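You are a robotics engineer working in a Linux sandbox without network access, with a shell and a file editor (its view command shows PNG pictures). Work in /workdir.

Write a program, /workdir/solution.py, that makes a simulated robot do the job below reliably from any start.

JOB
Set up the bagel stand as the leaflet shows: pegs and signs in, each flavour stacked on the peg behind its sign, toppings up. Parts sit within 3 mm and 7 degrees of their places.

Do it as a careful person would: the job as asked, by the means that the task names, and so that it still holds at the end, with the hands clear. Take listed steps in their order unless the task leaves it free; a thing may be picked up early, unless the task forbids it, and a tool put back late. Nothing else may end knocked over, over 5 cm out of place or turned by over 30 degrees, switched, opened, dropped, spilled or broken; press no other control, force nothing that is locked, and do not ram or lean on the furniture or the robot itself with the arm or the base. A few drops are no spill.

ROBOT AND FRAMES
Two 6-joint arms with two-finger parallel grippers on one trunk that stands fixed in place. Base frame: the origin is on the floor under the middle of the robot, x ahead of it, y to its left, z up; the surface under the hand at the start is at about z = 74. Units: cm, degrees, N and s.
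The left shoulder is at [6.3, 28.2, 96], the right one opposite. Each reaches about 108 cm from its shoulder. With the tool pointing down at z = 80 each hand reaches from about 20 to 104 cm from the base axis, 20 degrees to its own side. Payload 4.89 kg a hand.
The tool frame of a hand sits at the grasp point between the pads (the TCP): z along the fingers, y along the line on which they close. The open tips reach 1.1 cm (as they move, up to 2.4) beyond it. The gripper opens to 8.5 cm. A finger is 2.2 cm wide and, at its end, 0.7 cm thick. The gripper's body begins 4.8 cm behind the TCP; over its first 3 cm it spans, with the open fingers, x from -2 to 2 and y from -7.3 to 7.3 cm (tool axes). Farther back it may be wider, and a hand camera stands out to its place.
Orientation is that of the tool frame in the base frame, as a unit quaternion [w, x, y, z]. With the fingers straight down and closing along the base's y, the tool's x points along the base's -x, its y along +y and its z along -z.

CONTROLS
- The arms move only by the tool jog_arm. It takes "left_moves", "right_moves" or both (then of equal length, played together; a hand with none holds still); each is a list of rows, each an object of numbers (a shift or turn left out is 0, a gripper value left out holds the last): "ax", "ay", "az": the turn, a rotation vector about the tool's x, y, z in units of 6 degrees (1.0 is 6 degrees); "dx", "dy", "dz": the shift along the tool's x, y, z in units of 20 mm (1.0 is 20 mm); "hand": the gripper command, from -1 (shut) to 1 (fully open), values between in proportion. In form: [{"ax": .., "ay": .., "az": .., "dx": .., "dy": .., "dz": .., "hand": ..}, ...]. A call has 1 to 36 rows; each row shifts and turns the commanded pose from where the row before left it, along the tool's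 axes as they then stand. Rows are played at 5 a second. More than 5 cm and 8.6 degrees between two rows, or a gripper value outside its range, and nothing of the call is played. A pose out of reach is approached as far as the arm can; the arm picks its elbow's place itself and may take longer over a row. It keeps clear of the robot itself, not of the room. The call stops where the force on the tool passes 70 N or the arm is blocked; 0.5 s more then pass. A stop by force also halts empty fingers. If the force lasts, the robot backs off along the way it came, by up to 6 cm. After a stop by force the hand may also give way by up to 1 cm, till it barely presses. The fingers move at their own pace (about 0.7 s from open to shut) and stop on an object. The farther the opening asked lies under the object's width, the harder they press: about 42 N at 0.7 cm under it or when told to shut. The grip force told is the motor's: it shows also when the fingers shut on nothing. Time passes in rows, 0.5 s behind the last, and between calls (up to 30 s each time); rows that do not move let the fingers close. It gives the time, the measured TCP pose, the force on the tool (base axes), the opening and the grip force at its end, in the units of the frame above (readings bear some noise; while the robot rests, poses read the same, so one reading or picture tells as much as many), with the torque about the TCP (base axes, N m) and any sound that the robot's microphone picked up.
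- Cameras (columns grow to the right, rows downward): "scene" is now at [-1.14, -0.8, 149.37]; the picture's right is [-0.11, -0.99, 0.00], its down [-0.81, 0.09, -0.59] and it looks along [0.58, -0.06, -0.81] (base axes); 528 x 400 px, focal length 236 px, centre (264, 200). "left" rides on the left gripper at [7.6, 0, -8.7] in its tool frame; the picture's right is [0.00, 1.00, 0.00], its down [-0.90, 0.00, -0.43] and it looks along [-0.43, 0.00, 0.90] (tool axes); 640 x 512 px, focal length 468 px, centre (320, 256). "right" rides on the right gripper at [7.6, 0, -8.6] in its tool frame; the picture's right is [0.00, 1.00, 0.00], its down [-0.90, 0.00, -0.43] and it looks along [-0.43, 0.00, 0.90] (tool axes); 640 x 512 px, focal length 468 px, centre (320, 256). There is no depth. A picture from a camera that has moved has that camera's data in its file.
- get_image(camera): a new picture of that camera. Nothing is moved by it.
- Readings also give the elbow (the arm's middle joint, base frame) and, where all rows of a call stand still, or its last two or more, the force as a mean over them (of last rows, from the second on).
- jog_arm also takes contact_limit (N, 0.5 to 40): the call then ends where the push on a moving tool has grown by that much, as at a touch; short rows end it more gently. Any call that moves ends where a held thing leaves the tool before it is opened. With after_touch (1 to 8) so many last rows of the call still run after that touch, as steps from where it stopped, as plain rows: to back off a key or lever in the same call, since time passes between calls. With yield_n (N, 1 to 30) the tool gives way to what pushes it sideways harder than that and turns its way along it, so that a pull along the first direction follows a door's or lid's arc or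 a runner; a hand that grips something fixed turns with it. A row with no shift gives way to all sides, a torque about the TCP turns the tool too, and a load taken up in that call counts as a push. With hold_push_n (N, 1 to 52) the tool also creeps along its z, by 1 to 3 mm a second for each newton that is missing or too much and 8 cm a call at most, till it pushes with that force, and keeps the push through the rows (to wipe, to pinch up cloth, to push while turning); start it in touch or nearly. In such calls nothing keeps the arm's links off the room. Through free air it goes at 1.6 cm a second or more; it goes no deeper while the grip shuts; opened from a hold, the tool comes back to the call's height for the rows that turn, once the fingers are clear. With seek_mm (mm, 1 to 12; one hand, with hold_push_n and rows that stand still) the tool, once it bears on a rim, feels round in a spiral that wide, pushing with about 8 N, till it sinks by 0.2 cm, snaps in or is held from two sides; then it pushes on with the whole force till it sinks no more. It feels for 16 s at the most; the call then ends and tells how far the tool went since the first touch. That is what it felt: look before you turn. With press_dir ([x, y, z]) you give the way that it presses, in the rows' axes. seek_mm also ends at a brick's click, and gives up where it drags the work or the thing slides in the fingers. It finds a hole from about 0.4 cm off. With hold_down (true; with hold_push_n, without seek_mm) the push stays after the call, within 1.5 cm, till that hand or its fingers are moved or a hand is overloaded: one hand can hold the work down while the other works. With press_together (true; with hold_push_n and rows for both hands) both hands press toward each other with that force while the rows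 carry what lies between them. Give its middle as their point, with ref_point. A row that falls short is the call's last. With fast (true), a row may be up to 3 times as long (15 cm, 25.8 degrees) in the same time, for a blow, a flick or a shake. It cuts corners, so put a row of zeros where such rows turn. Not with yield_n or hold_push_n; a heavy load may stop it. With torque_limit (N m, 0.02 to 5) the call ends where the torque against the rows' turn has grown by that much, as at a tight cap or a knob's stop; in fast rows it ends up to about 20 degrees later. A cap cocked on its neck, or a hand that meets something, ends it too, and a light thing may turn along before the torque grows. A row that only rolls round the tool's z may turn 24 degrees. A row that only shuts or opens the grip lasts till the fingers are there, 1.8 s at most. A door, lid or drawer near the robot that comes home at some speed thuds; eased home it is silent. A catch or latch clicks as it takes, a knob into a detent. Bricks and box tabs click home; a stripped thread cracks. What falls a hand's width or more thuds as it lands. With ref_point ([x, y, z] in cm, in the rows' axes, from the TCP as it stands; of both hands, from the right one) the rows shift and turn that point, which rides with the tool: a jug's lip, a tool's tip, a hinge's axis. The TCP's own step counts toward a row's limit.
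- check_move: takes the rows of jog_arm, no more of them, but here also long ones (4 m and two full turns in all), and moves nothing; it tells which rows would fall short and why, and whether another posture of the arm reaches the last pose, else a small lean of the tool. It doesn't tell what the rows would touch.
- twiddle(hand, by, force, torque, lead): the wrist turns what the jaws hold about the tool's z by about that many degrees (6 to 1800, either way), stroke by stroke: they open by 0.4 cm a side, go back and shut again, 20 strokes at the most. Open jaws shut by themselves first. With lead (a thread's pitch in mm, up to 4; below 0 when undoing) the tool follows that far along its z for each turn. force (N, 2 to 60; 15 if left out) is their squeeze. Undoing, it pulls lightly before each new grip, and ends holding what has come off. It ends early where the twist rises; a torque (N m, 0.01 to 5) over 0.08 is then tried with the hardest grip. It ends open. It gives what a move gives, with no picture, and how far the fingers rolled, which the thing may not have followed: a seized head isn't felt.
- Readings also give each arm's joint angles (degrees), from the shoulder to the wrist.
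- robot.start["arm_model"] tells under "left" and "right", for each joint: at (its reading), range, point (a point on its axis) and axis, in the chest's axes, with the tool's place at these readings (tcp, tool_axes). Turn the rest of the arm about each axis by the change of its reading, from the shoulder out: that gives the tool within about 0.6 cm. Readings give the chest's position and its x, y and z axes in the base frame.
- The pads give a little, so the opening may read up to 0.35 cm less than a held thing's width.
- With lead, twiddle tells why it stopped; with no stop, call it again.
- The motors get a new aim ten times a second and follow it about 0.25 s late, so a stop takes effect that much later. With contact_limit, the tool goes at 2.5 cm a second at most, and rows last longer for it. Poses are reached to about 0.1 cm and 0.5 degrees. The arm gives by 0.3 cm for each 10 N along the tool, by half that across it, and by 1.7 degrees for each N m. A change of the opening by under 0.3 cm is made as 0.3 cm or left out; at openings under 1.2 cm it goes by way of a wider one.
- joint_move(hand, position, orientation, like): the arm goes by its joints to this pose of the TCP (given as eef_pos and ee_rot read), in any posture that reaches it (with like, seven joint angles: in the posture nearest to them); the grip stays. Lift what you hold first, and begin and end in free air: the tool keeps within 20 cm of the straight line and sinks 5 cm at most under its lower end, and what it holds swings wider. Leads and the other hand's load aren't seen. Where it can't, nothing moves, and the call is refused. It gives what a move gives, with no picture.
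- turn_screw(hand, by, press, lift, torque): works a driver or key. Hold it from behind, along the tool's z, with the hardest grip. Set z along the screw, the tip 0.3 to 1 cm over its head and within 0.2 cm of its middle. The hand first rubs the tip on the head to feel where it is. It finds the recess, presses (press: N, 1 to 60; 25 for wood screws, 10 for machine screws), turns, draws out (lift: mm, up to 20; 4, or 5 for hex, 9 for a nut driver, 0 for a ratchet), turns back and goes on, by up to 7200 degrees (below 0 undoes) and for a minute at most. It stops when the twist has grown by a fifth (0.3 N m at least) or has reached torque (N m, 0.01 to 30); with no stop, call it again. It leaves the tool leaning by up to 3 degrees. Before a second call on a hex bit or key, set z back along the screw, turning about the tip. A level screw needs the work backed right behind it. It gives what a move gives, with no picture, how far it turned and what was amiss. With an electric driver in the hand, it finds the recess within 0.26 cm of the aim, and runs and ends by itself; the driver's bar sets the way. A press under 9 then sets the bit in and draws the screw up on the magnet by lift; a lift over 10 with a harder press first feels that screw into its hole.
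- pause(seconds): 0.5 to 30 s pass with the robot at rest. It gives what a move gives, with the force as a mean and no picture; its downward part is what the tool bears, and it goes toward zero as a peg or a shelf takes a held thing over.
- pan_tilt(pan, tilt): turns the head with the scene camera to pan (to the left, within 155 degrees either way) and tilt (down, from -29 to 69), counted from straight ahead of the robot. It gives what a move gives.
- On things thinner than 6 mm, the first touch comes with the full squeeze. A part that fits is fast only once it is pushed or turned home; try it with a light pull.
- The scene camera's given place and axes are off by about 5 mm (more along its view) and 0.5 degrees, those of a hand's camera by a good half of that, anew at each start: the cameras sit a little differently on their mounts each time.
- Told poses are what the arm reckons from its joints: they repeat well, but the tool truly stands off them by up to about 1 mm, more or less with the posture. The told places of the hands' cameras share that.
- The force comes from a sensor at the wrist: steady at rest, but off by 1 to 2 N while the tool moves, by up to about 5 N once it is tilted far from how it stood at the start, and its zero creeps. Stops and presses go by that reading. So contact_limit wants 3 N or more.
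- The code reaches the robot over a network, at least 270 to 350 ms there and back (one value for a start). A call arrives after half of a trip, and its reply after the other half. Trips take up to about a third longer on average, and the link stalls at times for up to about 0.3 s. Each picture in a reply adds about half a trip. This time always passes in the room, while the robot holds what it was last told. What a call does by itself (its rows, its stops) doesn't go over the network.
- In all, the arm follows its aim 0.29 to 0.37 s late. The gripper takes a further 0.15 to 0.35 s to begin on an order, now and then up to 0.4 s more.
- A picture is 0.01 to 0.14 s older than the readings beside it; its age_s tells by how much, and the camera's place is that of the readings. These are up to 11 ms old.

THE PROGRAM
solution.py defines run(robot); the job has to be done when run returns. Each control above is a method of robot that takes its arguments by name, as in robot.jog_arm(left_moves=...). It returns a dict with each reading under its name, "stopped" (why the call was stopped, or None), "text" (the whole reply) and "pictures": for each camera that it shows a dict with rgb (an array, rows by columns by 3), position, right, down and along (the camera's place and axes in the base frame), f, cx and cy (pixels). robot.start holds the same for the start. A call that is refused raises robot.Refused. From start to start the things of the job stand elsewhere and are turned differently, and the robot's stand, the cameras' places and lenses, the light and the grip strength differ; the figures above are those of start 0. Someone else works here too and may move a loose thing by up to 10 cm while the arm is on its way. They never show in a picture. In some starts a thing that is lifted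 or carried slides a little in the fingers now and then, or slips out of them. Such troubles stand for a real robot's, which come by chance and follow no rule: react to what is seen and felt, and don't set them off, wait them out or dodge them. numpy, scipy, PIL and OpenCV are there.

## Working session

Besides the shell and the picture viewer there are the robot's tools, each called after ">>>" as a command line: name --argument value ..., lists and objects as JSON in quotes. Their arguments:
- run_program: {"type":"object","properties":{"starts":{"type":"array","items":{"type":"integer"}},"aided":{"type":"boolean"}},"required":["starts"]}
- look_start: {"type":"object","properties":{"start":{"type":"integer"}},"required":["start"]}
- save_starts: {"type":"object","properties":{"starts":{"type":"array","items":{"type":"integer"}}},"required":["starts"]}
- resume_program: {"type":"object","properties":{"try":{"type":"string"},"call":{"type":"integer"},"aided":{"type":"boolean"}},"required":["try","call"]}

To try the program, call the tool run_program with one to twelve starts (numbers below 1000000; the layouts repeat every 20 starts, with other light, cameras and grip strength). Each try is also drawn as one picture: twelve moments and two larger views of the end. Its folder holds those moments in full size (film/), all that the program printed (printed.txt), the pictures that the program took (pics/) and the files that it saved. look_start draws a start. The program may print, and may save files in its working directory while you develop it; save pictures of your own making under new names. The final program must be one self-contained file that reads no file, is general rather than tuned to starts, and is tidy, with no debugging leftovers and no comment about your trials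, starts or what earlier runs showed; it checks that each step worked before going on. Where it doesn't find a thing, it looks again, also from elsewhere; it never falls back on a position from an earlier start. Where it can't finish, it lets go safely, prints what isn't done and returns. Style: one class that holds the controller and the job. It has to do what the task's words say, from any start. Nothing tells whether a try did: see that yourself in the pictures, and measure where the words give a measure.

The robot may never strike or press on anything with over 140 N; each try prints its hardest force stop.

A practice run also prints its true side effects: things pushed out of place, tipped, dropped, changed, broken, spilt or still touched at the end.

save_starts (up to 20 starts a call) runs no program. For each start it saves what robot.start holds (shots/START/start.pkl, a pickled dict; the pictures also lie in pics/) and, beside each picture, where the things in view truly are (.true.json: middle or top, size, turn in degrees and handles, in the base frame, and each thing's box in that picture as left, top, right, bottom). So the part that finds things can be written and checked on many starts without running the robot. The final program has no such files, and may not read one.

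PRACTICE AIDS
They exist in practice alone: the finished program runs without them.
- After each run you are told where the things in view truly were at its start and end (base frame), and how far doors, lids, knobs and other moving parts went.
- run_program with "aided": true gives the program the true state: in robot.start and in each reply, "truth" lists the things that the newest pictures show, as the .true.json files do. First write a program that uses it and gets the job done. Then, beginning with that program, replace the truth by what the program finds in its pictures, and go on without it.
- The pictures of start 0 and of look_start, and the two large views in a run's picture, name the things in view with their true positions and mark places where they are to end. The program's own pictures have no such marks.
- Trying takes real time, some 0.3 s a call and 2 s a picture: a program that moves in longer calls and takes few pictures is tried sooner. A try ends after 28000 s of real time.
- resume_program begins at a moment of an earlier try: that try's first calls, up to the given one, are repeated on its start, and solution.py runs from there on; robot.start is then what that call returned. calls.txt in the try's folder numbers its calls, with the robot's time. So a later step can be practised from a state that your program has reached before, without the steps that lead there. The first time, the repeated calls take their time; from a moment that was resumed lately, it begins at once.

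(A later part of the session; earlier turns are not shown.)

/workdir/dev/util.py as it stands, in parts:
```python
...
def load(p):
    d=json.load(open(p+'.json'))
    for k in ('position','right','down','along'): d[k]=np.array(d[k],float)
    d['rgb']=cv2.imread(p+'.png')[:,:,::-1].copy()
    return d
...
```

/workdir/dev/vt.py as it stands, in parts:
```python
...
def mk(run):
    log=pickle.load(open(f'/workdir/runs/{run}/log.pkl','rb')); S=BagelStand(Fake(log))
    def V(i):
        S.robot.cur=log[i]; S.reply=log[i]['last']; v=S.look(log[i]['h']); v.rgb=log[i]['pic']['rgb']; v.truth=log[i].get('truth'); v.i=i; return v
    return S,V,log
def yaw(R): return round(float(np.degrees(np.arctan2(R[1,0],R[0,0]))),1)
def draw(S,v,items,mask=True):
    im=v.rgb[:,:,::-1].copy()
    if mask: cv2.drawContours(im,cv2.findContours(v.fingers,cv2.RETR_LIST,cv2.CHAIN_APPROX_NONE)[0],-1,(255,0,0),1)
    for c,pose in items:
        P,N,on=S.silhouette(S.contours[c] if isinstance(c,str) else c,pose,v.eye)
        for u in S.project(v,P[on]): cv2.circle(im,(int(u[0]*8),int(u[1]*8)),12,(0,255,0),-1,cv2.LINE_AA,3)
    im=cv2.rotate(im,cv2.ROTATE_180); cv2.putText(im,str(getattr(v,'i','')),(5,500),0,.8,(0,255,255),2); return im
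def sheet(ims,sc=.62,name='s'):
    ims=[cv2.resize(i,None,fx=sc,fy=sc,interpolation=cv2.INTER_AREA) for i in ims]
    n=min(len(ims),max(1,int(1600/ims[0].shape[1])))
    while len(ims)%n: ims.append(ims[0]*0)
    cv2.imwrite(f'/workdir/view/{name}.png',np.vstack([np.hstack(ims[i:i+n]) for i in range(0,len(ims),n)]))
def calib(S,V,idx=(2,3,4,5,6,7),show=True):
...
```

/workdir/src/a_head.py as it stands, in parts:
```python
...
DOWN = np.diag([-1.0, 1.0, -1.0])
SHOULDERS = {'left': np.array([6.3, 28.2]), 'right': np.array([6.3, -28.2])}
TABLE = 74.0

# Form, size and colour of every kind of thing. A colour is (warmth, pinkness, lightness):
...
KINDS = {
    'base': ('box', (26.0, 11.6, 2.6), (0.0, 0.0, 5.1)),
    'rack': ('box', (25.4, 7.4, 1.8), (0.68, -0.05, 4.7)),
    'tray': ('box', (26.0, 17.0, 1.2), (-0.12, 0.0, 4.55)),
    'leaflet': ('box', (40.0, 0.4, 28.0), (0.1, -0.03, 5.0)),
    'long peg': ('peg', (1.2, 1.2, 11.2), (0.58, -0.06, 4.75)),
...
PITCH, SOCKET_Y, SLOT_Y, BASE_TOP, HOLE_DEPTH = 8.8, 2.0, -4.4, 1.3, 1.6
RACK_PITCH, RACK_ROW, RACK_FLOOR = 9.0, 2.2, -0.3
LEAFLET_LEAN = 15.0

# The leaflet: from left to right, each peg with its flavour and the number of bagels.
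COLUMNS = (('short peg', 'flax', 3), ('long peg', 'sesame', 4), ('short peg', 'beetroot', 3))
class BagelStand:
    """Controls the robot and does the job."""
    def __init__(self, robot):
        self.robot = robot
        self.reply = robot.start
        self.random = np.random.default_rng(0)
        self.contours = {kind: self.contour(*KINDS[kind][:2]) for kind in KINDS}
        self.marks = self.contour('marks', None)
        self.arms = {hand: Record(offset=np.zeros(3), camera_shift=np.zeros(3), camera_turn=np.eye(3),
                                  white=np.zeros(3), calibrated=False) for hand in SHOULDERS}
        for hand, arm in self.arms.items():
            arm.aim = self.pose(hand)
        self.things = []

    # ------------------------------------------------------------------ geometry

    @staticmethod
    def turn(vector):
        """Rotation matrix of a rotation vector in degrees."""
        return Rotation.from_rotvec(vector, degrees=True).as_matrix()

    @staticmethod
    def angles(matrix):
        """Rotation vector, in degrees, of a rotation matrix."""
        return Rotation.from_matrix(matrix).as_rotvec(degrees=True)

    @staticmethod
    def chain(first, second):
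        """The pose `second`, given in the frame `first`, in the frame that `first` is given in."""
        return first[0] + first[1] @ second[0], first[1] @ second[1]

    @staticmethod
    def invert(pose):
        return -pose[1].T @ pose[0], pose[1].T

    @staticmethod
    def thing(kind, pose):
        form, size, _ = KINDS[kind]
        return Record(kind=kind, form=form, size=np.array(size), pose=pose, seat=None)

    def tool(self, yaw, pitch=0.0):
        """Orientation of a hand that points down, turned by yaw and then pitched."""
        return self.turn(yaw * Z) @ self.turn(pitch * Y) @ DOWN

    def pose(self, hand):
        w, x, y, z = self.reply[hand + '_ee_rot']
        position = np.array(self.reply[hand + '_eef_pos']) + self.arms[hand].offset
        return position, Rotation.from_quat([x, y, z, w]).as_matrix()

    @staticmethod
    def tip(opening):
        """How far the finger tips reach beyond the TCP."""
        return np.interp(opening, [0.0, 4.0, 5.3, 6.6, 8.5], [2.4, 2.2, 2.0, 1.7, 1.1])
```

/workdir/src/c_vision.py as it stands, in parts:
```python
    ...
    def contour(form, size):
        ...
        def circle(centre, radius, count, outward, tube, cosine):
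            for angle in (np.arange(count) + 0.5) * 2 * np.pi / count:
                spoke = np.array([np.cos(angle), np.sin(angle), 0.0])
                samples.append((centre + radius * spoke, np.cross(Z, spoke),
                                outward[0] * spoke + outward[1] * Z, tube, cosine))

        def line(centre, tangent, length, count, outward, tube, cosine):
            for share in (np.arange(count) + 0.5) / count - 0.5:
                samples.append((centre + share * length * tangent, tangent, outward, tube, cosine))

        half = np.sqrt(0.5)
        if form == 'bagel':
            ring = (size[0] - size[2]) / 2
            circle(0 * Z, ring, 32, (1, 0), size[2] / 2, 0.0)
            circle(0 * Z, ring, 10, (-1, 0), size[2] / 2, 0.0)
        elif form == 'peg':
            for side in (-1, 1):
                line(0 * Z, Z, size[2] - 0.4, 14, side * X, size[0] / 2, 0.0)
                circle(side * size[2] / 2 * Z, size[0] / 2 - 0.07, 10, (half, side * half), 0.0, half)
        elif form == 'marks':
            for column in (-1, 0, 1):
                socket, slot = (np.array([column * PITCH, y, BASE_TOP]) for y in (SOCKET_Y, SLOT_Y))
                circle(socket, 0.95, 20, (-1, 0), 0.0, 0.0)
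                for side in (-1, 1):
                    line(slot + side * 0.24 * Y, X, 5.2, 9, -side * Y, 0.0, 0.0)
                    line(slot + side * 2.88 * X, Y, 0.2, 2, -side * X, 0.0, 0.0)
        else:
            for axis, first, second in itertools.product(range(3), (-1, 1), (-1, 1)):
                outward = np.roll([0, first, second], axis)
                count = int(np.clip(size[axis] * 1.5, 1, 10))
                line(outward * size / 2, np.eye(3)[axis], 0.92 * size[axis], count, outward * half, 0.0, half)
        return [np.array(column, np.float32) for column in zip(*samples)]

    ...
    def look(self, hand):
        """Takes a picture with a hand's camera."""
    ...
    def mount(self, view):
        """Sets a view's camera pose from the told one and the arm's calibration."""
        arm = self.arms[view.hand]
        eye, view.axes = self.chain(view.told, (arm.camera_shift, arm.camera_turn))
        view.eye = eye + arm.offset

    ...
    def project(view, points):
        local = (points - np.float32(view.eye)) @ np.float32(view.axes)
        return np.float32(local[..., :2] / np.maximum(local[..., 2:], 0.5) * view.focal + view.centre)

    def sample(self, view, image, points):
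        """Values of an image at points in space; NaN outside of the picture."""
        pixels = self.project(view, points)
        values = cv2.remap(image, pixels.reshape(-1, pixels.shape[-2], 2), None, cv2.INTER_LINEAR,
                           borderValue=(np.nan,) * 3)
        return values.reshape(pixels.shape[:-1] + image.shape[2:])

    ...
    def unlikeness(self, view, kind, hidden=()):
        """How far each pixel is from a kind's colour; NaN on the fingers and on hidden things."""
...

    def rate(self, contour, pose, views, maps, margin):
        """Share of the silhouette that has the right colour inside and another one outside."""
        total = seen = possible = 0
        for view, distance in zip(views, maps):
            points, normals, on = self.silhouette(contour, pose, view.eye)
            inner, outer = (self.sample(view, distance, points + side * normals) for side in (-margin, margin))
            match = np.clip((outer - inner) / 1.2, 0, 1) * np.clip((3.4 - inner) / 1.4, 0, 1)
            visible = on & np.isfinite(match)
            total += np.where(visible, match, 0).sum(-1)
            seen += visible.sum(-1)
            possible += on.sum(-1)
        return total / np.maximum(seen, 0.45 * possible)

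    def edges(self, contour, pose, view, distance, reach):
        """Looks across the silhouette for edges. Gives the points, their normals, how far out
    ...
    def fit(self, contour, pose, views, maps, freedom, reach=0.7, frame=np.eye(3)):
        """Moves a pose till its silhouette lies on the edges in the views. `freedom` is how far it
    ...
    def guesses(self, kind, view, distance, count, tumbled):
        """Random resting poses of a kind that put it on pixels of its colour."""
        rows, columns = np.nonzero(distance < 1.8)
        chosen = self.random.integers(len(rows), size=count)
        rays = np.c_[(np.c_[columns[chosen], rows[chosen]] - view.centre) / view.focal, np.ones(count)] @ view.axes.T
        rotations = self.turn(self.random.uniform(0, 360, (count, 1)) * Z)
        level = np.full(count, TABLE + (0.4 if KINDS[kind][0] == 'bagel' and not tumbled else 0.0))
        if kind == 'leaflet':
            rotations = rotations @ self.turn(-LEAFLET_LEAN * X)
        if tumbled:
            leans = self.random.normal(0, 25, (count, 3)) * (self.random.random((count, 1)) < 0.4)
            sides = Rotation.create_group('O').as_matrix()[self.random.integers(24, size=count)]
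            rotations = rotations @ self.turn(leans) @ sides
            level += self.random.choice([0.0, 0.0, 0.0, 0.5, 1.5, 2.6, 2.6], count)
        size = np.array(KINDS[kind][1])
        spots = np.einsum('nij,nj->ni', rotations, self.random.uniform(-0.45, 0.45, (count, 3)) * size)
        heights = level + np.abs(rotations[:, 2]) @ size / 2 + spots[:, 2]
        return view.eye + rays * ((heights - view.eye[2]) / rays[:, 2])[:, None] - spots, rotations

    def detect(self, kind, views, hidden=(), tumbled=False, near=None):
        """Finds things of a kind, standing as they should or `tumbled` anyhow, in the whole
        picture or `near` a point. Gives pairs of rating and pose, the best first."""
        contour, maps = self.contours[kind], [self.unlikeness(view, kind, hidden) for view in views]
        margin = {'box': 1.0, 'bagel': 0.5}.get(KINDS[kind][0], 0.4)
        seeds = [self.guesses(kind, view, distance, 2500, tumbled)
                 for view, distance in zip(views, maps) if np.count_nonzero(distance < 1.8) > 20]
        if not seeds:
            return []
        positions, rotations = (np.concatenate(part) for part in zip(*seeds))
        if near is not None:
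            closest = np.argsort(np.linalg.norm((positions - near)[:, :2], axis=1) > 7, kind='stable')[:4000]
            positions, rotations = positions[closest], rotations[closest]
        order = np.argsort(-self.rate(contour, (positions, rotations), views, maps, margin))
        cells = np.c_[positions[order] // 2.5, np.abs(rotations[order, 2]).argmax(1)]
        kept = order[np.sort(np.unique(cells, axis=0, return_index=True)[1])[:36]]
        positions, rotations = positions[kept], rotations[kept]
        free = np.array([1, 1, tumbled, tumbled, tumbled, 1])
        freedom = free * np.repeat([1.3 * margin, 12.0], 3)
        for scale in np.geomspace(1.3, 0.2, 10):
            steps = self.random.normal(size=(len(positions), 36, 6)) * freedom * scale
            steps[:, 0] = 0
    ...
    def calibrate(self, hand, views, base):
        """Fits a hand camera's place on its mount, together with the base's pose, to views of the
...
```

View /workdir/view/r.png

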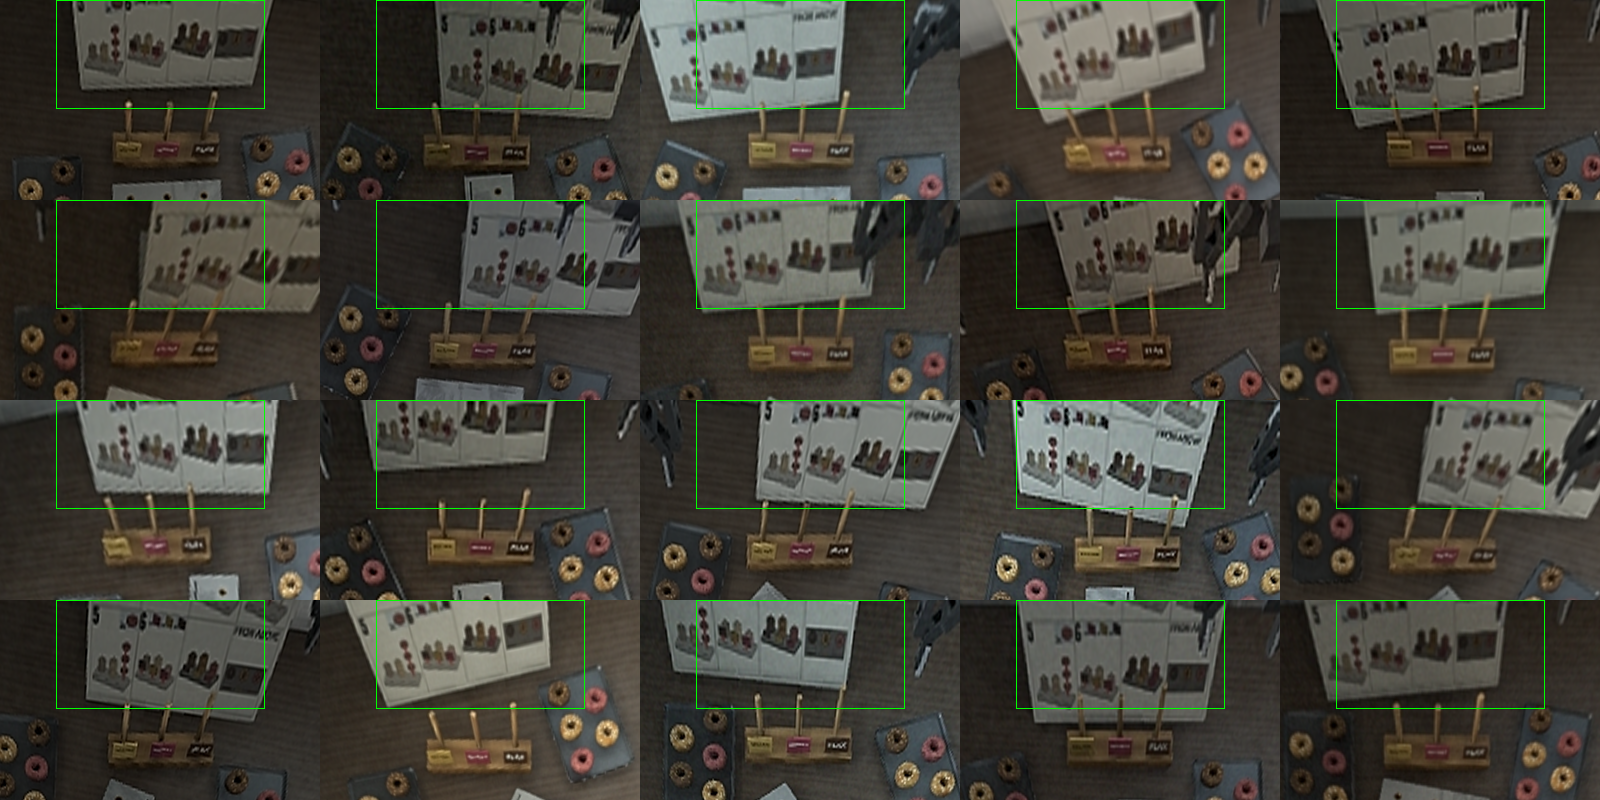

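```bash
cd /workdir/src; python3 - <<'E'
import re
a=open('a_head.py').read()
a=a.replace("'leaflet': ('box', (40.0, 0.4, 28.0),","'leaflet': ('foot', (40.0, 0.4, 4.0),").replace("LEAFLET_LEAN = 15.0\n","").replace("(25.4, 7.4, 1.8)","(25.2, 7.4, 1.8)")
open('a_head.py','w').write(a)
c=open('c_vision.py').read()
c=c.replace("size[0] / 2 - 0.07, 10","size[0] / 2, 10")
c=c.replace("""        if kind == 'leaflet':
            rotations = rotations @ self.turn(-LEAFLET_LEAN * X)
""","")
c=c.replace("""                line(outward * size / 2, np.eye(3)[axis], 0.92 * size[axis], count, outward * half, 0.0, half)
""","""                if form != 'foot' or outward[2] <= 0:
                    line(outward * size / 2, np.eye(3)[axis], 0.92 * size[axis], count, outward * half, 0.0, half)
""")
c=c.replace("np.clip(size[axis] * 1.5, 1, 10)","np.clip(size[axis] * 1.5, 1, max(10, size[axis] / 2))")
c=c.replace("{'box': 1.0, 'bagel': 0.5}","{'box': 1.0, 'foot': 1.0, 'bagel': 0.5}")
open('c_vision.py','w').write(c)
E
cd ../dev; cat > t4.py <<'E'
from vt import *
ims=[]
for s in (0,5,9,12):
    S,V,log=mk(f'013_start{s}'); base=calib(S,V,show=False)
    r,p=S.detect('rack',[V(2)],[base])[0]; rack=S.thing('rack',p)
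    print('leaflet',[(round(r,2),p[0][:2].round(),yaw(p[1])) for r,p in S.detect('leaflet',[V(2)],[base,rack])[:3]])
    for i,l in enumerate(log):
        if l['tag'].startswith('lost') and log[i-1]['tag']!=l['tag']:
            k=l['tag'][5:]; vs=[V(i),V(i+1)]; T=[t for t in l['truth'] if t['name']==k]; t=min(T,key=lambda t:np.linalg.norm(np.array(t['centre'])[:2]-l['last']['right_eef_pos'][:2]))
            hid=[rack]+[S.thing(u['name'],(np.array(u['centre']),S.turn(u['yaw']*Z)@S.turn(u['tilt']*X))) for u in l['truth'] if u is not t and u['name'] in KINDS]
            out=[]
            for rep in range(3):
                t0=time.time(); f=S.detect(k,vs,hid,True,np.array(t['centre'])+[2,-2,0])
                r,p=f[0]; out.append(f"{r:.2f} {p[0]-t['centre']} {np.degrees(np.arccos(abs(p[1][2,2]))):.0f}")
            print(s,k,t['tilt'],' | '.join(out),f'{time.time()-t0:.1f}s')
            if 'flax' in k: ims.append(draw(S,vs[1],[(k,p)],False))
sheet(ims)
E
python3 t4.py
```

```text
leaflet [(1.0, array([80., -3.]), -85.0), (0.78, array([ 81., -13.]), 95.1), (0.78, array([80., -6.]), -85.0)]
0 short peg 0 1.00 [-0.04 -0.2   0.35] 4 | 1.00 [-0.   -0.16  0.07] 3 | 0.99 [0.07 0.15 0.02] 2 0.2s
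0 flax sign 15 0.76 [ 0.18 -0.29  0.56] 26 | 0.74 [-0.12  0.11  0.11] 14 | 0.76 [ 0.19 -0.27  0.51] 25 0.2s
0 flax bagel 38 0.95 [-0.02  0.05  0.1 ] 35 | 0.94 [0.08 0.06 0.09] 18 | 0.95 [-0.01  0.05  0.09] 33 0.2s
0 sesame sign 0 1.00 [-0.   -0.01 -0.03] 0 | 1.00 [ 0.   -0.01 -0.04] 0 | 1.00 [ 0.   -0.   -0.05] 0 0.2s
0 beetroot bagel 0 1.00 [ 0.04 -0.07  0.06] 12 | 1.00 [ 0.04 -0.07  0.05] 14 | 1.00 [ 0.03 -0.07  0.08] 12 0.2s
leaflet [(1.0, array([ 84., -20.]), 101.2), (0.66, array([100.,  -8.]), 157.1), (0.66, array([ 94., -18.]), 115.5)]
5 short peg 0 1.00 [ 0.04 -0.12  0.49] 1 | 1.00 [ 0.04 -0.09  0.28] 1 | 1.00 [0.09 0.06 0.1 ] 0 0.2s
5 flax sign 2 0.94 [-0.03 -0.07  0.12] 2 | 0.94 [-0.02 -0.07  0.09] 2 | 0.94 [-0.03 -0.08  0.15] 2 0.3s
5 sesame sign 0 1.00 [ 0.03  0.01 -0.01] 1 | 1.00 [0.02 0.   0.02] 1 | 1.00 [ 0.04  0.02 -0.05] 0 0.3s
5 beetroot bagel 0 0.99 [-0.05 -0.06  0.11] 6 | 1.00 [-0.05 -0.06  0.07] 9 | 0.99 [-0.06 -0.06  0.1 ] 7 0.2s
leaflet [(1.0, array([ 86., -12.]), 95.6), (0.65, array([86., -8.]), -84.4), (0.63, array([98., -9.]), -63.3)]
9 short peg 0 1.00 [ 0.04 -0.03  0.06] 0 | 1.00 [ 0.04 -0.02  0.03] 0 | 1.00 [ 0.05 -0.02  0.02] 0 0.2s
9 flax sign 90 1.00 [ 0.04 -0.02  0.09] 87 | 1.00 [ 0.04 -0.02  0.1 ] 87 | 1.00 [ 0.04 -0.02  0.08] 87 0.2s
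9 sesame sign 90 1.00 [ 0.03  0.04 -0.02] 86 | 1.00 [ 0.03  0.04 -0.01] 85 | 1.00 [ 0.05  0.04 -0.04] 87 0.2s
leaflet [(1.0, array([ 86., -20.]), 91.0), (0.59, array([105., -11.]), 145.2), (0.56, array([ 86., -23.]), -89.2)]
12 short peg 0 1.00 [ 0.03 -0.02  0.2 ] 1 | 1.00 [ 0.03 -0.01  0.18] 0 | 1.00 [ 0.02 -0.04  0.27] 1 0.2s
12 flax sign 90 1.00 [0.12 0.01 0.03] 88 | 1.00 [0.1  0.01 0.09] 87 | 1.00 [0.12 0.01 0.03] 88 0.2s
12 flax bagel 180 0.99 [-0.04 -0.11  0.23] 28 | 1.00 [-0.   -0.06  0.21] 20 | 1.00 [ 0.   -0.06  0.14] 19 0.2s
12 sesame sign 0 1.00 [ 0.16 -0.03 -0.07] 0 | 1.00 [ 0.15 -0.04 -0.04] 0 | 1.00 [ 0.15 -0.04 -0.05] 0 0.2s
12 beetroot bagel 0 1.00 [0.03 0.   0.14] 7 | 1.00 [0.04 0.01 0.1 ] 7 | 1.00 [0.05 0.01 0.06] 9 0.2sstand:221: RuntimeWarning: invalid value encountered in divide
```

```bash
cd /workdir/dev; cat > t5.py <<'E'
from vt import *
D={}; ims=[]
for s in (0,5,9,12):
    S,V,log=mk(f'013_start{s}'); base=calib(S,V,show=False)
    b=[t for t in log[2]['truth'] if 'base' in t['name']][0]; bias=base.pose[0]-b['centre']
    for i in range(3,len(log)):
        v=V(i)
        for t in v.truth:
            if 'bagel' in t['name'] and t['tilt'] in (0,180) and np.linalg.norm(v.eye-t['centre'])<32:
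                k=t['name']; p=(np.array(t['centre'])+bias,np.eye(3)); m=S.unlikeness(v,k)
                P,N,e,px=S.edges(S.contours[k],p,v,m,.3)
                if len(P)<28: continue
                if s==12 and i in(24,28,38,39,42,43) and np.linalg.norm(S.project(v,p[0][None])-[320,280])<130:
                    im=draw(S,v,[(k,p)],False); u=S.project(v,p[0][None])[0]; u=np.array([640,512])-u; w=int(4/px); ims.append(cv2.resize(cv2.getRectSubPix(im,(2*w,2*w),(float(u[0]),float(u[1]))),(260,260),interpolation=cv2.INTER_CUBIC))
                outer=np.linalg.norm((P-p[0])[:,:2],axis=1)>1.8
                for o,n,ee in zip(outer,N,e): D.setdefault((k+str(t['tilt']),bool(o),round(float(n[2])*4)/4),[]).append(ee)
for k in sorted({k[:2] for k in D}):
    print(k,' '.join(f"{z}:{np.median(D[k+(z,)]):+.2f}±{np.std(D[k+(z,)]):.2f}" for z in (-.75,-.5,-.25,0,.25,.5,.75) if len(D.get(k+(z,),[]))>5))
sheet(ims,1)
E
python3 t5.py
```

```text
('beetroot bagel0', False) -0.75:-0.03±0.08 -0.5:-0.03±0.07 -0.25:-0.02±0.07 0:-0.04±0.05 0.25:-0.03±0.05 0.5:-0.04±0.06
('beetroot bagel0', True) -0.5:+0.09±0.05 -0.25:+0.07±0.06 0:+0.05±0.06 0.25:+0.05±0.06 0.5:+0.07±0.04 0.75:+0.07±0.04
('flax bagel0', False) -0.75:-0.02±0.09 -0.5:-0.04±0.10 -0.25:-0.04±0.06 0:-0.04±0.07 0.25:-0.02±0.05 0.5:-0.01±0.10
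('flax bagel0', True) -0.5:+0.03±0.05 -0.25:+0.03±0.06 0:+0.02±0.06 0.25:+0.03±0.06 0.5:+0.04±0.09 0.75:+0.08±0.10
('flax bagel180', False) -0.5:-0.00±0.10 -0.25:-0.01±0.14 0:-0.04±0.03 0.25:-0.01±0.11 0.5:+0.03±0.09
('flax bagel180', True) -0.5:+0.07±0.09 -0.25:+0.05±0.06 0:+0.03±0.04 0.25:+0.07±0.07 0.5:+0.09±0.06 0.75:+0.11±0.08
('sesame bagel0', False) -0.5:-0.01±0.06 -0.25:-0.05±0.10 0:-0.04±0.11 0.25:-0.01±0.09 0.5:+0.04±0.12
('sesame bagel0', True) -0.5:+0.09±0.04 -0.25:+0.07±0.07 0:+0.02±0.08 0.25:+0.05±0.10 0.5:+0.05±0.11 0.75:+0.07±0.09
```

View /workdir/view/s.png

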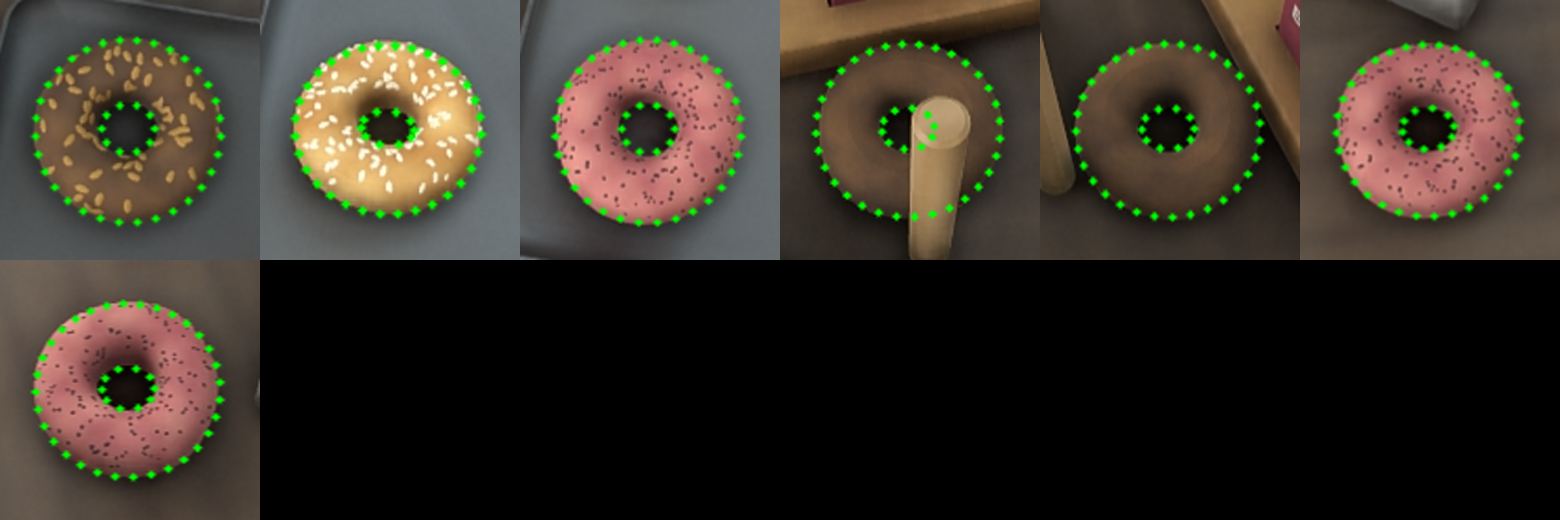

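```bash
cd /workdir/src; python3 - <<'E'
a=open('a_head.py').read()
a=a.replace("""SHOULDERS = {'left': np.array([6.3, 28.2]), 'right': np.array([6.3, -28.2])}
TABLE = 74.0
""","""SIDES = {'left': 1, 'right': -1}
TABLE = 74.0
""").replace("for hand in SHOULDERS}","for hand in SIDES}")
a=a.replace("'tray': ('box',","'tray': ('tray',").replace("'leaflet': ('foot'","'leaflet': ('sheet'")
a=a.replace("RACK_PITCH, RACK_ROW, RACK_FLOOR = 9.0, 2.2, -0.3\n","""RACK_PITCH, RACK_PEG_Y, RACK_SIGN_Y, RACK_FLOOR = 9.0, 2.1, -2.3, -0.3
TRAY_RIM, TRAY_FLOOR = 0.8, -0.2

# How each form of part is taken: extra opening of the fingers, how far the gripped point lies
# from their tips, the gap they keep to the surface, and the stand-off of the last look.
HANDLING = {
    'peg': Record(spare=1.8, depth=2.6, gap=0.1, standoff=5.3),
    'bagel': Record(spare=1.0, depth=0.75, gap=0.25, standoff=2.8),
    'sign': Record(spare=1.1, depth=1.3, gap=0.0, standoff=3.3),
}
""")
a=a.replace("white=np.zeros(3), calibrated=False)","white=np.zeros(3), parked=False, load=None)")
a=a.replace("""        self.things = []
""","""        self.things = []
        self.base = None
""")
a=a.replace("return Record(kind=kind, form=form, size=np.array(size), pose=pose, seat=None)","return Record(kind=kind, form=form, size=np.array(size), pose=pose, support=None, placed=False)")
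a+='''    @staticmethod
    def bearing(hand, position):
        """Direction from an arm's shoulder to a place; the wrist's range is centred on it."""
        return np.degrees(np.arctan2(position[1] - 28.2 * SIDES[hand], position[0] - 6.3))

    @staticmethod
    def distance(thing, points):
        """Signed distance of points from a thing's surface."""
        local = (points - thing.pose[0]) @ thing.pose[1]
        outside = np.abs(local) - thing.size / 2
        rounding = thing.size[2] / 2 if thing.form == 'bagel' else 0.0
        if thing.form in ('peg', 'bagel'):
            radial = np.hypot(local[..., 0], local[..., 1]) - thing.size[0] / 2
            outside = np.stack([radial, outside[..., 2]], -1) + rounding
        gap = np.linalg.norm(np.maximum(outside, 0), axis=-1) + np.minimum(outside.max(-1), 0) - rounding
        if thing.form == 'tray':
            gap = np.maximum(gap, np.minimum(-outside[..., :2].max(-1) - TRAY_RIM, local[..., 2] - TRAY_FLOOR))
        return gap

    @staticmethod
    def half_height(part, rotation):
        """How far a part reaches below its middle when it is turned so."""
        upright, half = np.abs(rotation[2]), part.size / 2
        if part.form == 'bagel':
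            return (half[0] - half[2]) * np.hypot(*upright[:2]) + half[2]
        if part.form == 'peg':
            return half[0] * np.hypot(*upright[:2]) + half[2] * upright[2]
        return upright @ half

    def floor(self, position):
        """Height of the table, tray, rack or base under a place."""
        for thing in self.things:
            if thing.form in ('box', 'tray'):
                if np.all(np.abs((position - thing.pose[0]) @ thing.pose[1])[:2] < thing.size[:2] / 2):
                    return thing.pose[0][2] + (TRAY_FLOOR if thing.form == 'tray' else thing.size[2] / 2)
        return TABLE

    def others(self, thing):
        return [other for other in self.things if other is not thing]

    def parts(self, but=None):
        return [other for other in self.others(but) if other.form in HANDLING]

    def shift(self, fixture, pose):
        """Gives a thing a new pose, along with what is seated in it."""
        change = self.chain(pose, self.invert(fixture.pose))
        fixture.pose = pose
        for thing in self.things:
            if thing.support is fixture:
                thing.pose = self.chain(change, thing.pose)

'''
open('a_head.py','w').write(a)
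c=open('c_vision.py').read()
c=c.replace("""            ring = (size[0] - size[2]) / 2
            circle(0 * Z, ring, 32, (1, 0), size[2] / 2, 0.0)
            circle(0 * Z, ring, 10, (-1, 0), size[2] / 2, 0.0)
""","""            circle(0 * Z, 1.6, 32, (1, 0), 1.24, 0.0)
            circle(0 * Z, 1.8, 10, (-1, 0), 0.97, 0.0)
""")
c=c.replace("form != 'foot'","form != 'sheet'").replace("{'box': 1.0, 'foot': 1.0, 'bagel': 0.5}.get(KINDS[kind][0], 0.4)","{'peg': 0.4, 'sign': 0.4, 'bagel': 0.5}.get(KINDS[kind][0], 1.0)")
c=c.replace("def rate(self, contour, pose, views, maps, margin):","def rate(self, contour, pose, views, maps, margin, least=0.45):")
c=c.replace('''another one outside."""''','''another one outside.
        It is marked down where less than the share `least` is in view."""''')
c=c.replace("np.maximum(seen, 0.45 * possible)","np.maximum(seen, least * possible + 1e-6)")
c=c.replace("self.guesses(kind, view, distance, 2500, tumbled)","self.guesses(kind, view, distance, (8000 if tumbled else 2500) // len(views), tumbled)")
c=c.replace("""            closest = np.argsort(np.linalg.norm((positions - near)[:, :2], axis=1) > 7, kind='stable')[:4000]
            positions, rotations = positions[closest], rotations[closest]
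""","""            close = np.linalg.norm((positions - near)[:, :2], axis=1) < 8
            positions, rotations = positions[close], rotations[close]
        if not len(positions):
            return []
""")
open('c_vision.py','w').write(c)
E
cat > b_motion.py <<'E'
    # ------------------------------------------------------------------ moving

    def split(self, hand, pose):
        """A tool pose as position, lean and yaw: numbers that can be interpolated."""
        position, rotation = pose
        axis = np.cross(-Z, rotation[:, 2])
        lean = axis / (np.linalg.norm(axis) + 1e-9) * np.degrees(np.arctan2(np.linalg.norm(axis), -rotation[2, 2]))
        middle = self.bearing(hand, position)
        yaw = self.angles(self.turn(-middle * Z) @ self.turn(-lean) @ rotation @ DOWN)[2]
        return np.r_[position, lean, middle + yaw]

    def join(self, values):
        return values[..., :3], self.turn(values[..., 3:6]) @ self.turn(values[..., 6:] * Z) @ DOWN

    @staticmethod
    def between(first, last, step, angle):
        """Split poses in even steps from after the first to the last."""
        change = last - first
        count = int(np.ceil(max(np.linalg.norm(change[:3]) / step, np.linalg.norm(change[3:]) / angle, 1)))
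        return first + np.linspace(1 / count, 1, count)[:, None] * change

    def rows(self, hand, way, step, angle, rests):
        """Rows that lead from the hand's aim through the poses of `way`."""
        rows, now = [], self.arms[hand].aim
        for pose in way:
            first, last = self.split(hand, now), self.split(hand, pose)
            if rows and np.abs(last - first).max() < 0.02:
                continue
            rows += [{'dx': 0.0} for _ in range(rests if rows else 0)]
            for following in zip(*self.join(self.between(first, last, step, angle))):
                shift, turn = self.chain(self.invert(now), following)
                rows.append(dict(zip(('dx', 'dy', 'dz', 'ax', 'ay', 'az'),
                                     np.r_[shift / 2, self.angles(turn) / 6].tolist())))
                now = following
        return rows

    def jog(self, hand, rows, **options):
        self.reply = self.robot.jog_arm(**{hand + '_moves': rows}, **options)
        if self.reply['stopped']:
            self.arms[hand].aim = self.pose(hand)
        return self.reply['stopped']

    def move(self, hand, *way, step=4.0, opening=None, **options):
        """Moves through the given poses; tells why it was stopped, if it was."""
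        rows = self.rows(hand, way, step, 7.5, 2)
        if opening is not None:
            rows[0]['hand'] = opening / 4.25 - 1
        self.arms[hand].parked = False
        for first in range(0, len(rows), 36):
            if self.jog(hand, rows[first:first + 36], **options):
                return self.reply['stopped']
        shift, turn = self.miss(hand, way[-1])
        self.arms[hand].aim = way[-1] if shift < 0.15 and turn < 0.7 else self.pose(hand)
        return None

    def miss(self, hand, pose):
        """By what length and angle the hand is off a pose."""
        shift, turn = self.chain(self.invert(self.pose(hand)), pose)
        return np.linalg.norm(shift), np.linalg.norm(self.angles(turn))

    def settle(self, hand, pose, step=2.0):
        """Brings the hand to a pose in free air, closely."""
        for _ in range(3):
            shift, turn = self.miss(hand, pose)
            if shift < 0.1 and turn < 0.7:
                return
            self.move(hand, pose, step=step)
        if np.any(np.greater(self.miss(hand, pose), (0.4, 2.0))):
            raise RuntimeError('the %s hand did not get to its place' % hand)

    def grip(self, hand, opening):
        """Sets the fingers' opening and gives the force with which they then press."""
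        rows = [{'hand': opening / 4.25 - 1} for _ in range(5)]
        if self.jog(hand, rows):
            self.jog(hand, rows)
        return self.reply[hand + '_finger_force']

    def holding(self, hand):
        return self.reply[hand + '_finger_force'] > 0.8 and self.reply[hand + '_grip_width'] > 0.5

    @staticmethod
    def backed(pose, length):
        """A tool pose drawn back along the fingers."""
        return pose[0] - length * pose[1][:, 2], pose[1]

    @staticmethod
    def raised(pose, height):
        return pose[0] + height * Z, pose[1]

    def body(self, opening, load=None):
        """Balls (x, y, z, radius) in the tool frame that fill the hand and what it carries."""
        tip, half = self.tip(opening), opening / 2
        balls = [(0, 0, -6.8, 2), (0, 0, -11, 4), (0, 0, -16, 4.5), (0, 0, -23, 6.5), (5, 0, -10.5, 2.3)]
        for side in (-1, 1):
            balls += [(x, side * (half + y), tip, 0) for x in (-1.1, 0, 1.1) for y in (0, 0.7)]
            balls += [(x, side * (half + radius), tip - back, radius) for x in (-0.6, 0.6)
                      for back, radius in ((0.7, 0.45), (1.5, 0.6), (2.5, 0.75), (3.6, 0.85))]
            balls += [(0, side * (half + 1), tip - 5.2, 1.8), (0, side * (2.8 + 0.3 * opening), -6.4, 2),
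                      (0, side * 2.2, -6.8, 2), (7.6, side * 1.8, -9.4, 2.4)]
        if load is None:
            return np.array(balls)
        points, _, _, tube, _ = self.contours[load.kind]
        return np.vstack([balls, np.c_[load.hold[0] + points @ load.hold[1].T, tube]])

    @staticmethod
    def wrist(hand, poses):
        """For tool poses: where the forearm meets the wrist, how far the arm is stretched and how
        far the last joint is rolled."""
        positions, rotations = poses
        pivot = np.array([6.0, 42.0 * SIDES[hand], 96.0])
        hub = positions - 24.2 * rotations[..., 2] - pivot
        aside = np.arcsin(np.minimum(13.4 / np.hypot(hub[:, 0], hub[:, 1]), 1))
        heading = np.arctan2(hub[:, 1], hub[:, 0]) + SIDES[hand] * aside
        across = np.c_[-np.sin(heading), np.cos(heading), 0 * heading]
        link = np.cross(rotations[..., 2], across)
        link /= np.linalg.norm(link, axis=1, keepdims=True)
        joint = hub - 10 * link
        stretch = np.sqrt(np.maximum((joint ** 2).sum(1) - 13.4 ** 2, 0))
        roll = np.degrees(np.arccos(np.clip(-(link * rotations[..., 0]).sum(1), -1, 1)))
        return pivot + joint, stretch, roll

    def clearance(self, hand, poses, balls, things):
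        """Least gap between the hand and the table or the things, for each of the tool poses."""
        centres = poses[0][:, None] + balls[:, :3] @ poses[1].swapaxes(1, 2)
        centres = np.concatenate([centres, self.wrist(hand, poses)[0][:, None]], 1)
        gap = centres[..., 2] - TABLE
        for thing in things:
            gap = np.minimum(gap, self.distance(thing, centres))
        return (gap - np.r_[balls[:, 3], 7.5]).min(1)

    def route(self, hand, goal, balls, corners):
        """A way to a pose over the given corners, each leg as low as it is clear."""
        first, last = self.split(hand, self.arms[hand].aim), self.split(hand, goal)
        places = np.array([first[:2], *corners, last[:2]])
        lengths = np.cumsum(np.r_[0, np.linalg.norm(np.diff(places, axis=0), axis=1) + 1e-3])
        stops = first + (lengths / lengths[-1])[:, None] * (last - first)
        stops[:, :2], stops[1:-1, 2] = places, min(first[2], last[2])
        way = []
        for ends in zip(stops, stops[1:]):
            ends = np.array(ends)
            for height in np.arange(ends[:, 2].min(), 125):
                ends[:, 2] = np.maximum(ends[:, 2], height)
                leg = np.vstack([ends[:1], self.between(*ends, 1.2, 6.0)])
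                if self.clearance(hand, self.join(leg), balls, self.things).min() > 1.2:
                    break
            way += [self.join(end) for end in ends]
        return way + [goal]

    def travel(self, hand, goal, opening=None, corners=()):
        """Takes the hand, with what it carries, over everything to a pose."""
        arm = self.arms[hand]
        widest = max(self.reply[hand + '_grip_width'], opening or 0)
        for _ in range(3):
            way = self.route(hand, goal, self.body(widest, arm.load), corners)
            stopped = self.move(hand, *way, opening=opening)
            if arm.load and not self.holding(hand):
                raise RuntimeError('the %s slipped out' % arm.load.kind)
            if not stopped:
                return
            corners = ()
            self.move(hand, self.raised(self.pose(hand), 2))
        raise RuntimeError('the %s arm was stopped: %s' % (hand, stopped))

    def reachable(self, hand, way):
        try:
            reply = self.robot.check_move(**{hand + '_moves': self.rows(hand, way, 30.0, 40.0, 0)})
        except self.robot.Refused:
            return False
        return 'fall short' not in reply['text']

    def park(self, hand):
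        if not self.arms[hand].parked:
            self.travel(hand, (np.array([42.0, 50.0 * SIDES[hand], 106.0]), DOWN), opening=8.5)
            self.arms[hand].parked = True

    def use(self, hand):
        """Gets the other arm out of this one's way."""
        self.park('right' if hand == 'left' else 'left')

    def hand_for(self, position):
        """The hand that is best placed to look at a spot; near the middle, the one at work."""
        bias = sum(SIDES[hand] for hand, arm in self.arms.items() if not arm.parked)
        margin = 12 if position[0] < 65 else 2
        return 'left' if position[1] + margin * bias > 0 else 'right'

E
cat > d_find.py <<'E'
    # ------------------------------------------------------------------ finding things

    def view(self, hand, target, distance, swing, lean):
        """Looks at a point from a distance, leaning from the vertical and swung round from the
        arm's own direction; from farther off, or more upright, where that is not free."""
        arm = self.arms[hand]
        if arm.load is None:
            self.use(hand)
        balls = self.body(8.5, arm.load)
        for share, more in itertools.product((1.0, 0.6, 0.2), (0, 3, 6, 10)):
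            rotation = self.tool(self.bearing(hand, target) + swing * max(share, 0.5), 25.5 - lean * share)
            position = target - rotation @ (np.array([7.6, 0, -8.7]) + (distance + more) * np.array([-0.43, 0, 0.9]))
            poses = position[None], rotation[None]
            if (position[2] > 90 and self.clearance(hand, poses, balls, self.things)[0] > 2
                    and 24 < self.wrist(hand, poses)[1][0] < 80):
                self.travel(hand, (position, rotation), opening=None if arm.load else 8.5)
                break
        return self.look(hand)

    def overview(self, x, y, swing=0.0):
        """A picture from high above a place on the table."""
        target = np.array([x, y, TABLE + 1])
        hand = self.hand_for(target)
        return self.view(hand, target, 56, swing - self.bearing(hand, target), 15)

    def overviews(self):
        """Pictures of the whole table, one after the other, from ever more places."""
        for x, swing in ((56, 0), (42, 35), (68, -35)):
            for y in (28, 0, -28):
                yield self.overview(x, y, swing)

    def in_front(self, thing, view):
        """The parts that may hide some of a thing."""
        parts = self.parts(thing) + [arm.load for arm in self.arms.values() if arm.load and arm.load is not thing]
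        if thing.form not in HANDLING:
            return parts
        limit = np.linalg.norm(thing.pose[0] - view.eye) - 1
        return [part for part in parts if np.linalg.norm(part.pose[0] - view.eye) < limit
                and np.linalg.norm((part.pose[0] - thing.pose[0])[:2]) > 1.5]

    def match(self, thing, views, freedom, frame=np.eye(3), contour=None, least=0.45):
        """Fits a thing to views, near the pose that it is thought to have. Gives rating and pose."""
        if contour is None:
            contour = self.contours[thing.kind]
            if thing.support is not None:
                surface = thing.support.pose[0][2] + thing.support.size[2] / 2
                shown = thing.pose[0][2] + contour[0] @ thing.pose[1][2] > surface + 0.2
                if thing.form == 'bagel':
                    away = (thing.pose[0] - views[0].eye) * [1, 1, 0] @ thing.pose[1]
                    shown = (contour[3] > 1) & (contour[2] @ away > -0.2 * np.linalg.norm(away))
                contour = [column[shown] for column in contour]
        maps = [self.unlikeness(view, thing.kind, self.in_front(thing, view)) for view in views]
        margin = 0.2 if thing.form in HANDLING or contour is self.marks else 0.5
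        fits = []
        for sunk in (0.0, 0.8, 1.6) if freedom[2] > 0.5 else (0.0,):
            pose = self.fit(contour, self.raised(thing.pose, -sunk), views, maps, np.array(freedom), frame=frame)
            fits.append((float(self.rate(contour, pose, views, maps, margin, least)) - 0.04 * sunk, pose))
        return max(fits, key=lambda pair: pair[0])

    def surface(self, part, view):
        """Colours on a grid over the side of a bagel or sign that faces the camera."""
        axis = 2 if part.form == 'bagel' else 1
        side = np.sign((view.eye - part.pose[0]) @ part.pose[1][:, axis])
        if part.form == 'bagel':
            radius, angle = np.mgrid[1.3:2.3:0.05, 0:2 * np.pi:0.025]
            points = radius * np.cos(angle), radius * np.sin(angle), side * np.sqrt(1 - (radius - 1.8) ** 2)
        else:
            z, x = np.mgrid[-1.9:1.95:0.05, -2.2:2.25:0.05]
            points = x, np.full(x.shape, 0.2 * side), z
        colours = np.float32(view.colours - self.arms[view.hand].white)
        colours[np.isnan(self.unlikeness(view, part.kind, self.in_front(part, view)))] = np.nan
        return self.sample(view, colours, part.pose[0] + np.stack(points, -1) @ part.pose[1].T), side

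    def facing(self, part, views):
        """The view that shows a bagel's or sign's face best."""
        normal = part.pose[1][:, 2 if part.form == 'bagel' else 1]
        return max(views, key=lambda view: abs((view.eye - part.pose[0]) @ normal)
                   / np.linalg.norm(view.eye - part.pose[0]) * np.isfinite(self.surface(part, view)[0]).mean())

    def looks_right(self, part, views):
        """Whether a part's colour is nearer to its own flavour's than to any other."""
        if part.form == 'peg':
            return True
        colours = self.surface(part, self.facing(part, views))[0]
        colours = colours[len(colours) // 2 if part.support and part.form == 'sign' else 0:].reshape(-1, 3)
        colours = colours[np.isfinite(colours[:, 0])]
        if len(colours) < 100:
            return False
        colour = np.median(colours, 0)
        return part.kind == min((kind for kind in KINDS if KINDS[kind][0] == part.form),
                                key=lambda kind: np.linalg.norm((colour - KINDS[kind][2]) / [0.15, 0.04, 0.3]))

    @staticmethod
    def speckle(colours):
        """Fine detail of the lightness along the rows of a grid of colours."""
        lightness = colours[..., 2]
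        return np.abs(gaussian_filter1d(lightness, 0.8, axis=1) - gaussian_filter1d(lightness, 3, axis=1))

    def find_top(self, part, views):
        """Turns a part's frame so that z points to a bagel's toppings or to a sign's lettered half."""
        colours, side = self.surface(part, self.facing(part, views))
        detail = np.nan_to_num(self.speckle(colours))
        if part.form == 'bagel':
            wrong = (np.percentile(detail, 93) > 0.03) != (side > 0)
        else:
            wrong = detail[:len(detail) // 2].sum() > detail[len(detail) // 2:].sum()
        if wrong:
            part.pose = part.pose[0], part.pose[1] @ self.turn(180 * Y)

    def level(self, part, views):
        """Takes a part to rest squarely on the surface under it, if it looks much as if it did."""
        position, rotation = part.pose
        axis = np.abs(rotation[2]).argmax()
        if part.form == 'peg' and axis != 2:
            up = Z - rotation[:, 2] * rotation[2, 2]
        else:
            up = rotation[:, axis] * np.sign(rotation[2, axis])
        correction = Rotation.align_vectors([Z], [up])[0]
        square = self.thing(part.kind, (position.copy(), correction.as_matrix() @ rotation))
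        square.pose[0][2] = self.floor(position) + self.half_height(part, square.pose[1])
        limit = 12 if part.form == 'bagel' else 6
        if np.degrees(correction.magnitude()) < limit and abs(square.pose[0][2] - position[2]) < 0.35:
            part.pose = self.match(square, views, (0.3, 0.3, 0, 0, 0, 2))[1]

    def note_bagels(self, view):
        """Brings the list of the loose bagels up to date with a picture."""
        for bagel in self.parts():
            if bagel.form == 'bagel' and not bagel.placed:
                shown = np.isfinite(self.surface(bagel, view)[0]).mean()
                if shown > 0.9 and self.match(bagel, [view], (0.4, 0.4, 0, 0, 0, 0))[0] < 0.45:
                    self.things = self.others(bagel)
        for _, flavour, count in COLUMNS:
            kind = flavour + ' bagel'
            if sum(thing.kind == kind for thing in self.things) >= count:
                continue
            for rating, pose in self.detect(kind, [view], self.parts()):
                bagel = self.thing(kind, pose)
                free = all(self.distance(thing, pose[0]) > 1.8 for thing in self.things if thing.form != 'tray')
                if rating > 0.75 and free and self.looks_right(bagel, [view]):
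                    bagel.pose[0][2] = self.floor(pose[0]) + bagel.size[2] / 2
                    self.things.append(bagel)

    def find_base(self, view):
        """The base's pose, if the picture shows its outline, sockets and slots."""
        for _, (position, rotation) in self.detect('base', [view], self.parts())[:3]:
            turns = [self.thing('base', (position, self.turn(yaw * Z) @ rotation)) for yaw in (0, 180)]
            rating, pose = max((self.match(base, [view], (1, 1, 0, 0, 0, 3), contour=self.marks) for base in turns),
                               key=lambda pair: pair[0])
            if rating > 0.5:
                return pose
        return None

    def note_fixtures(self, views):
        """Finds the rack, the trays and the leaflet; what is seated in the rack moves with it."""
        for kind, count, least in (('rack', 1, 0.7), ('tray', 2, 0.62), ('leaflet', 1, 0.6)):
            known = [thing for thing in self.things if thing.kind == kind]
            hidden = [self.base] + [thing for thing in self.things if kind == 'leaflet' and thing.form == 'tray']
            found = [pair for view in views for pair in self.detect(kind, [view], hidden)[:2] if pair[0] > least]
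            kept = []
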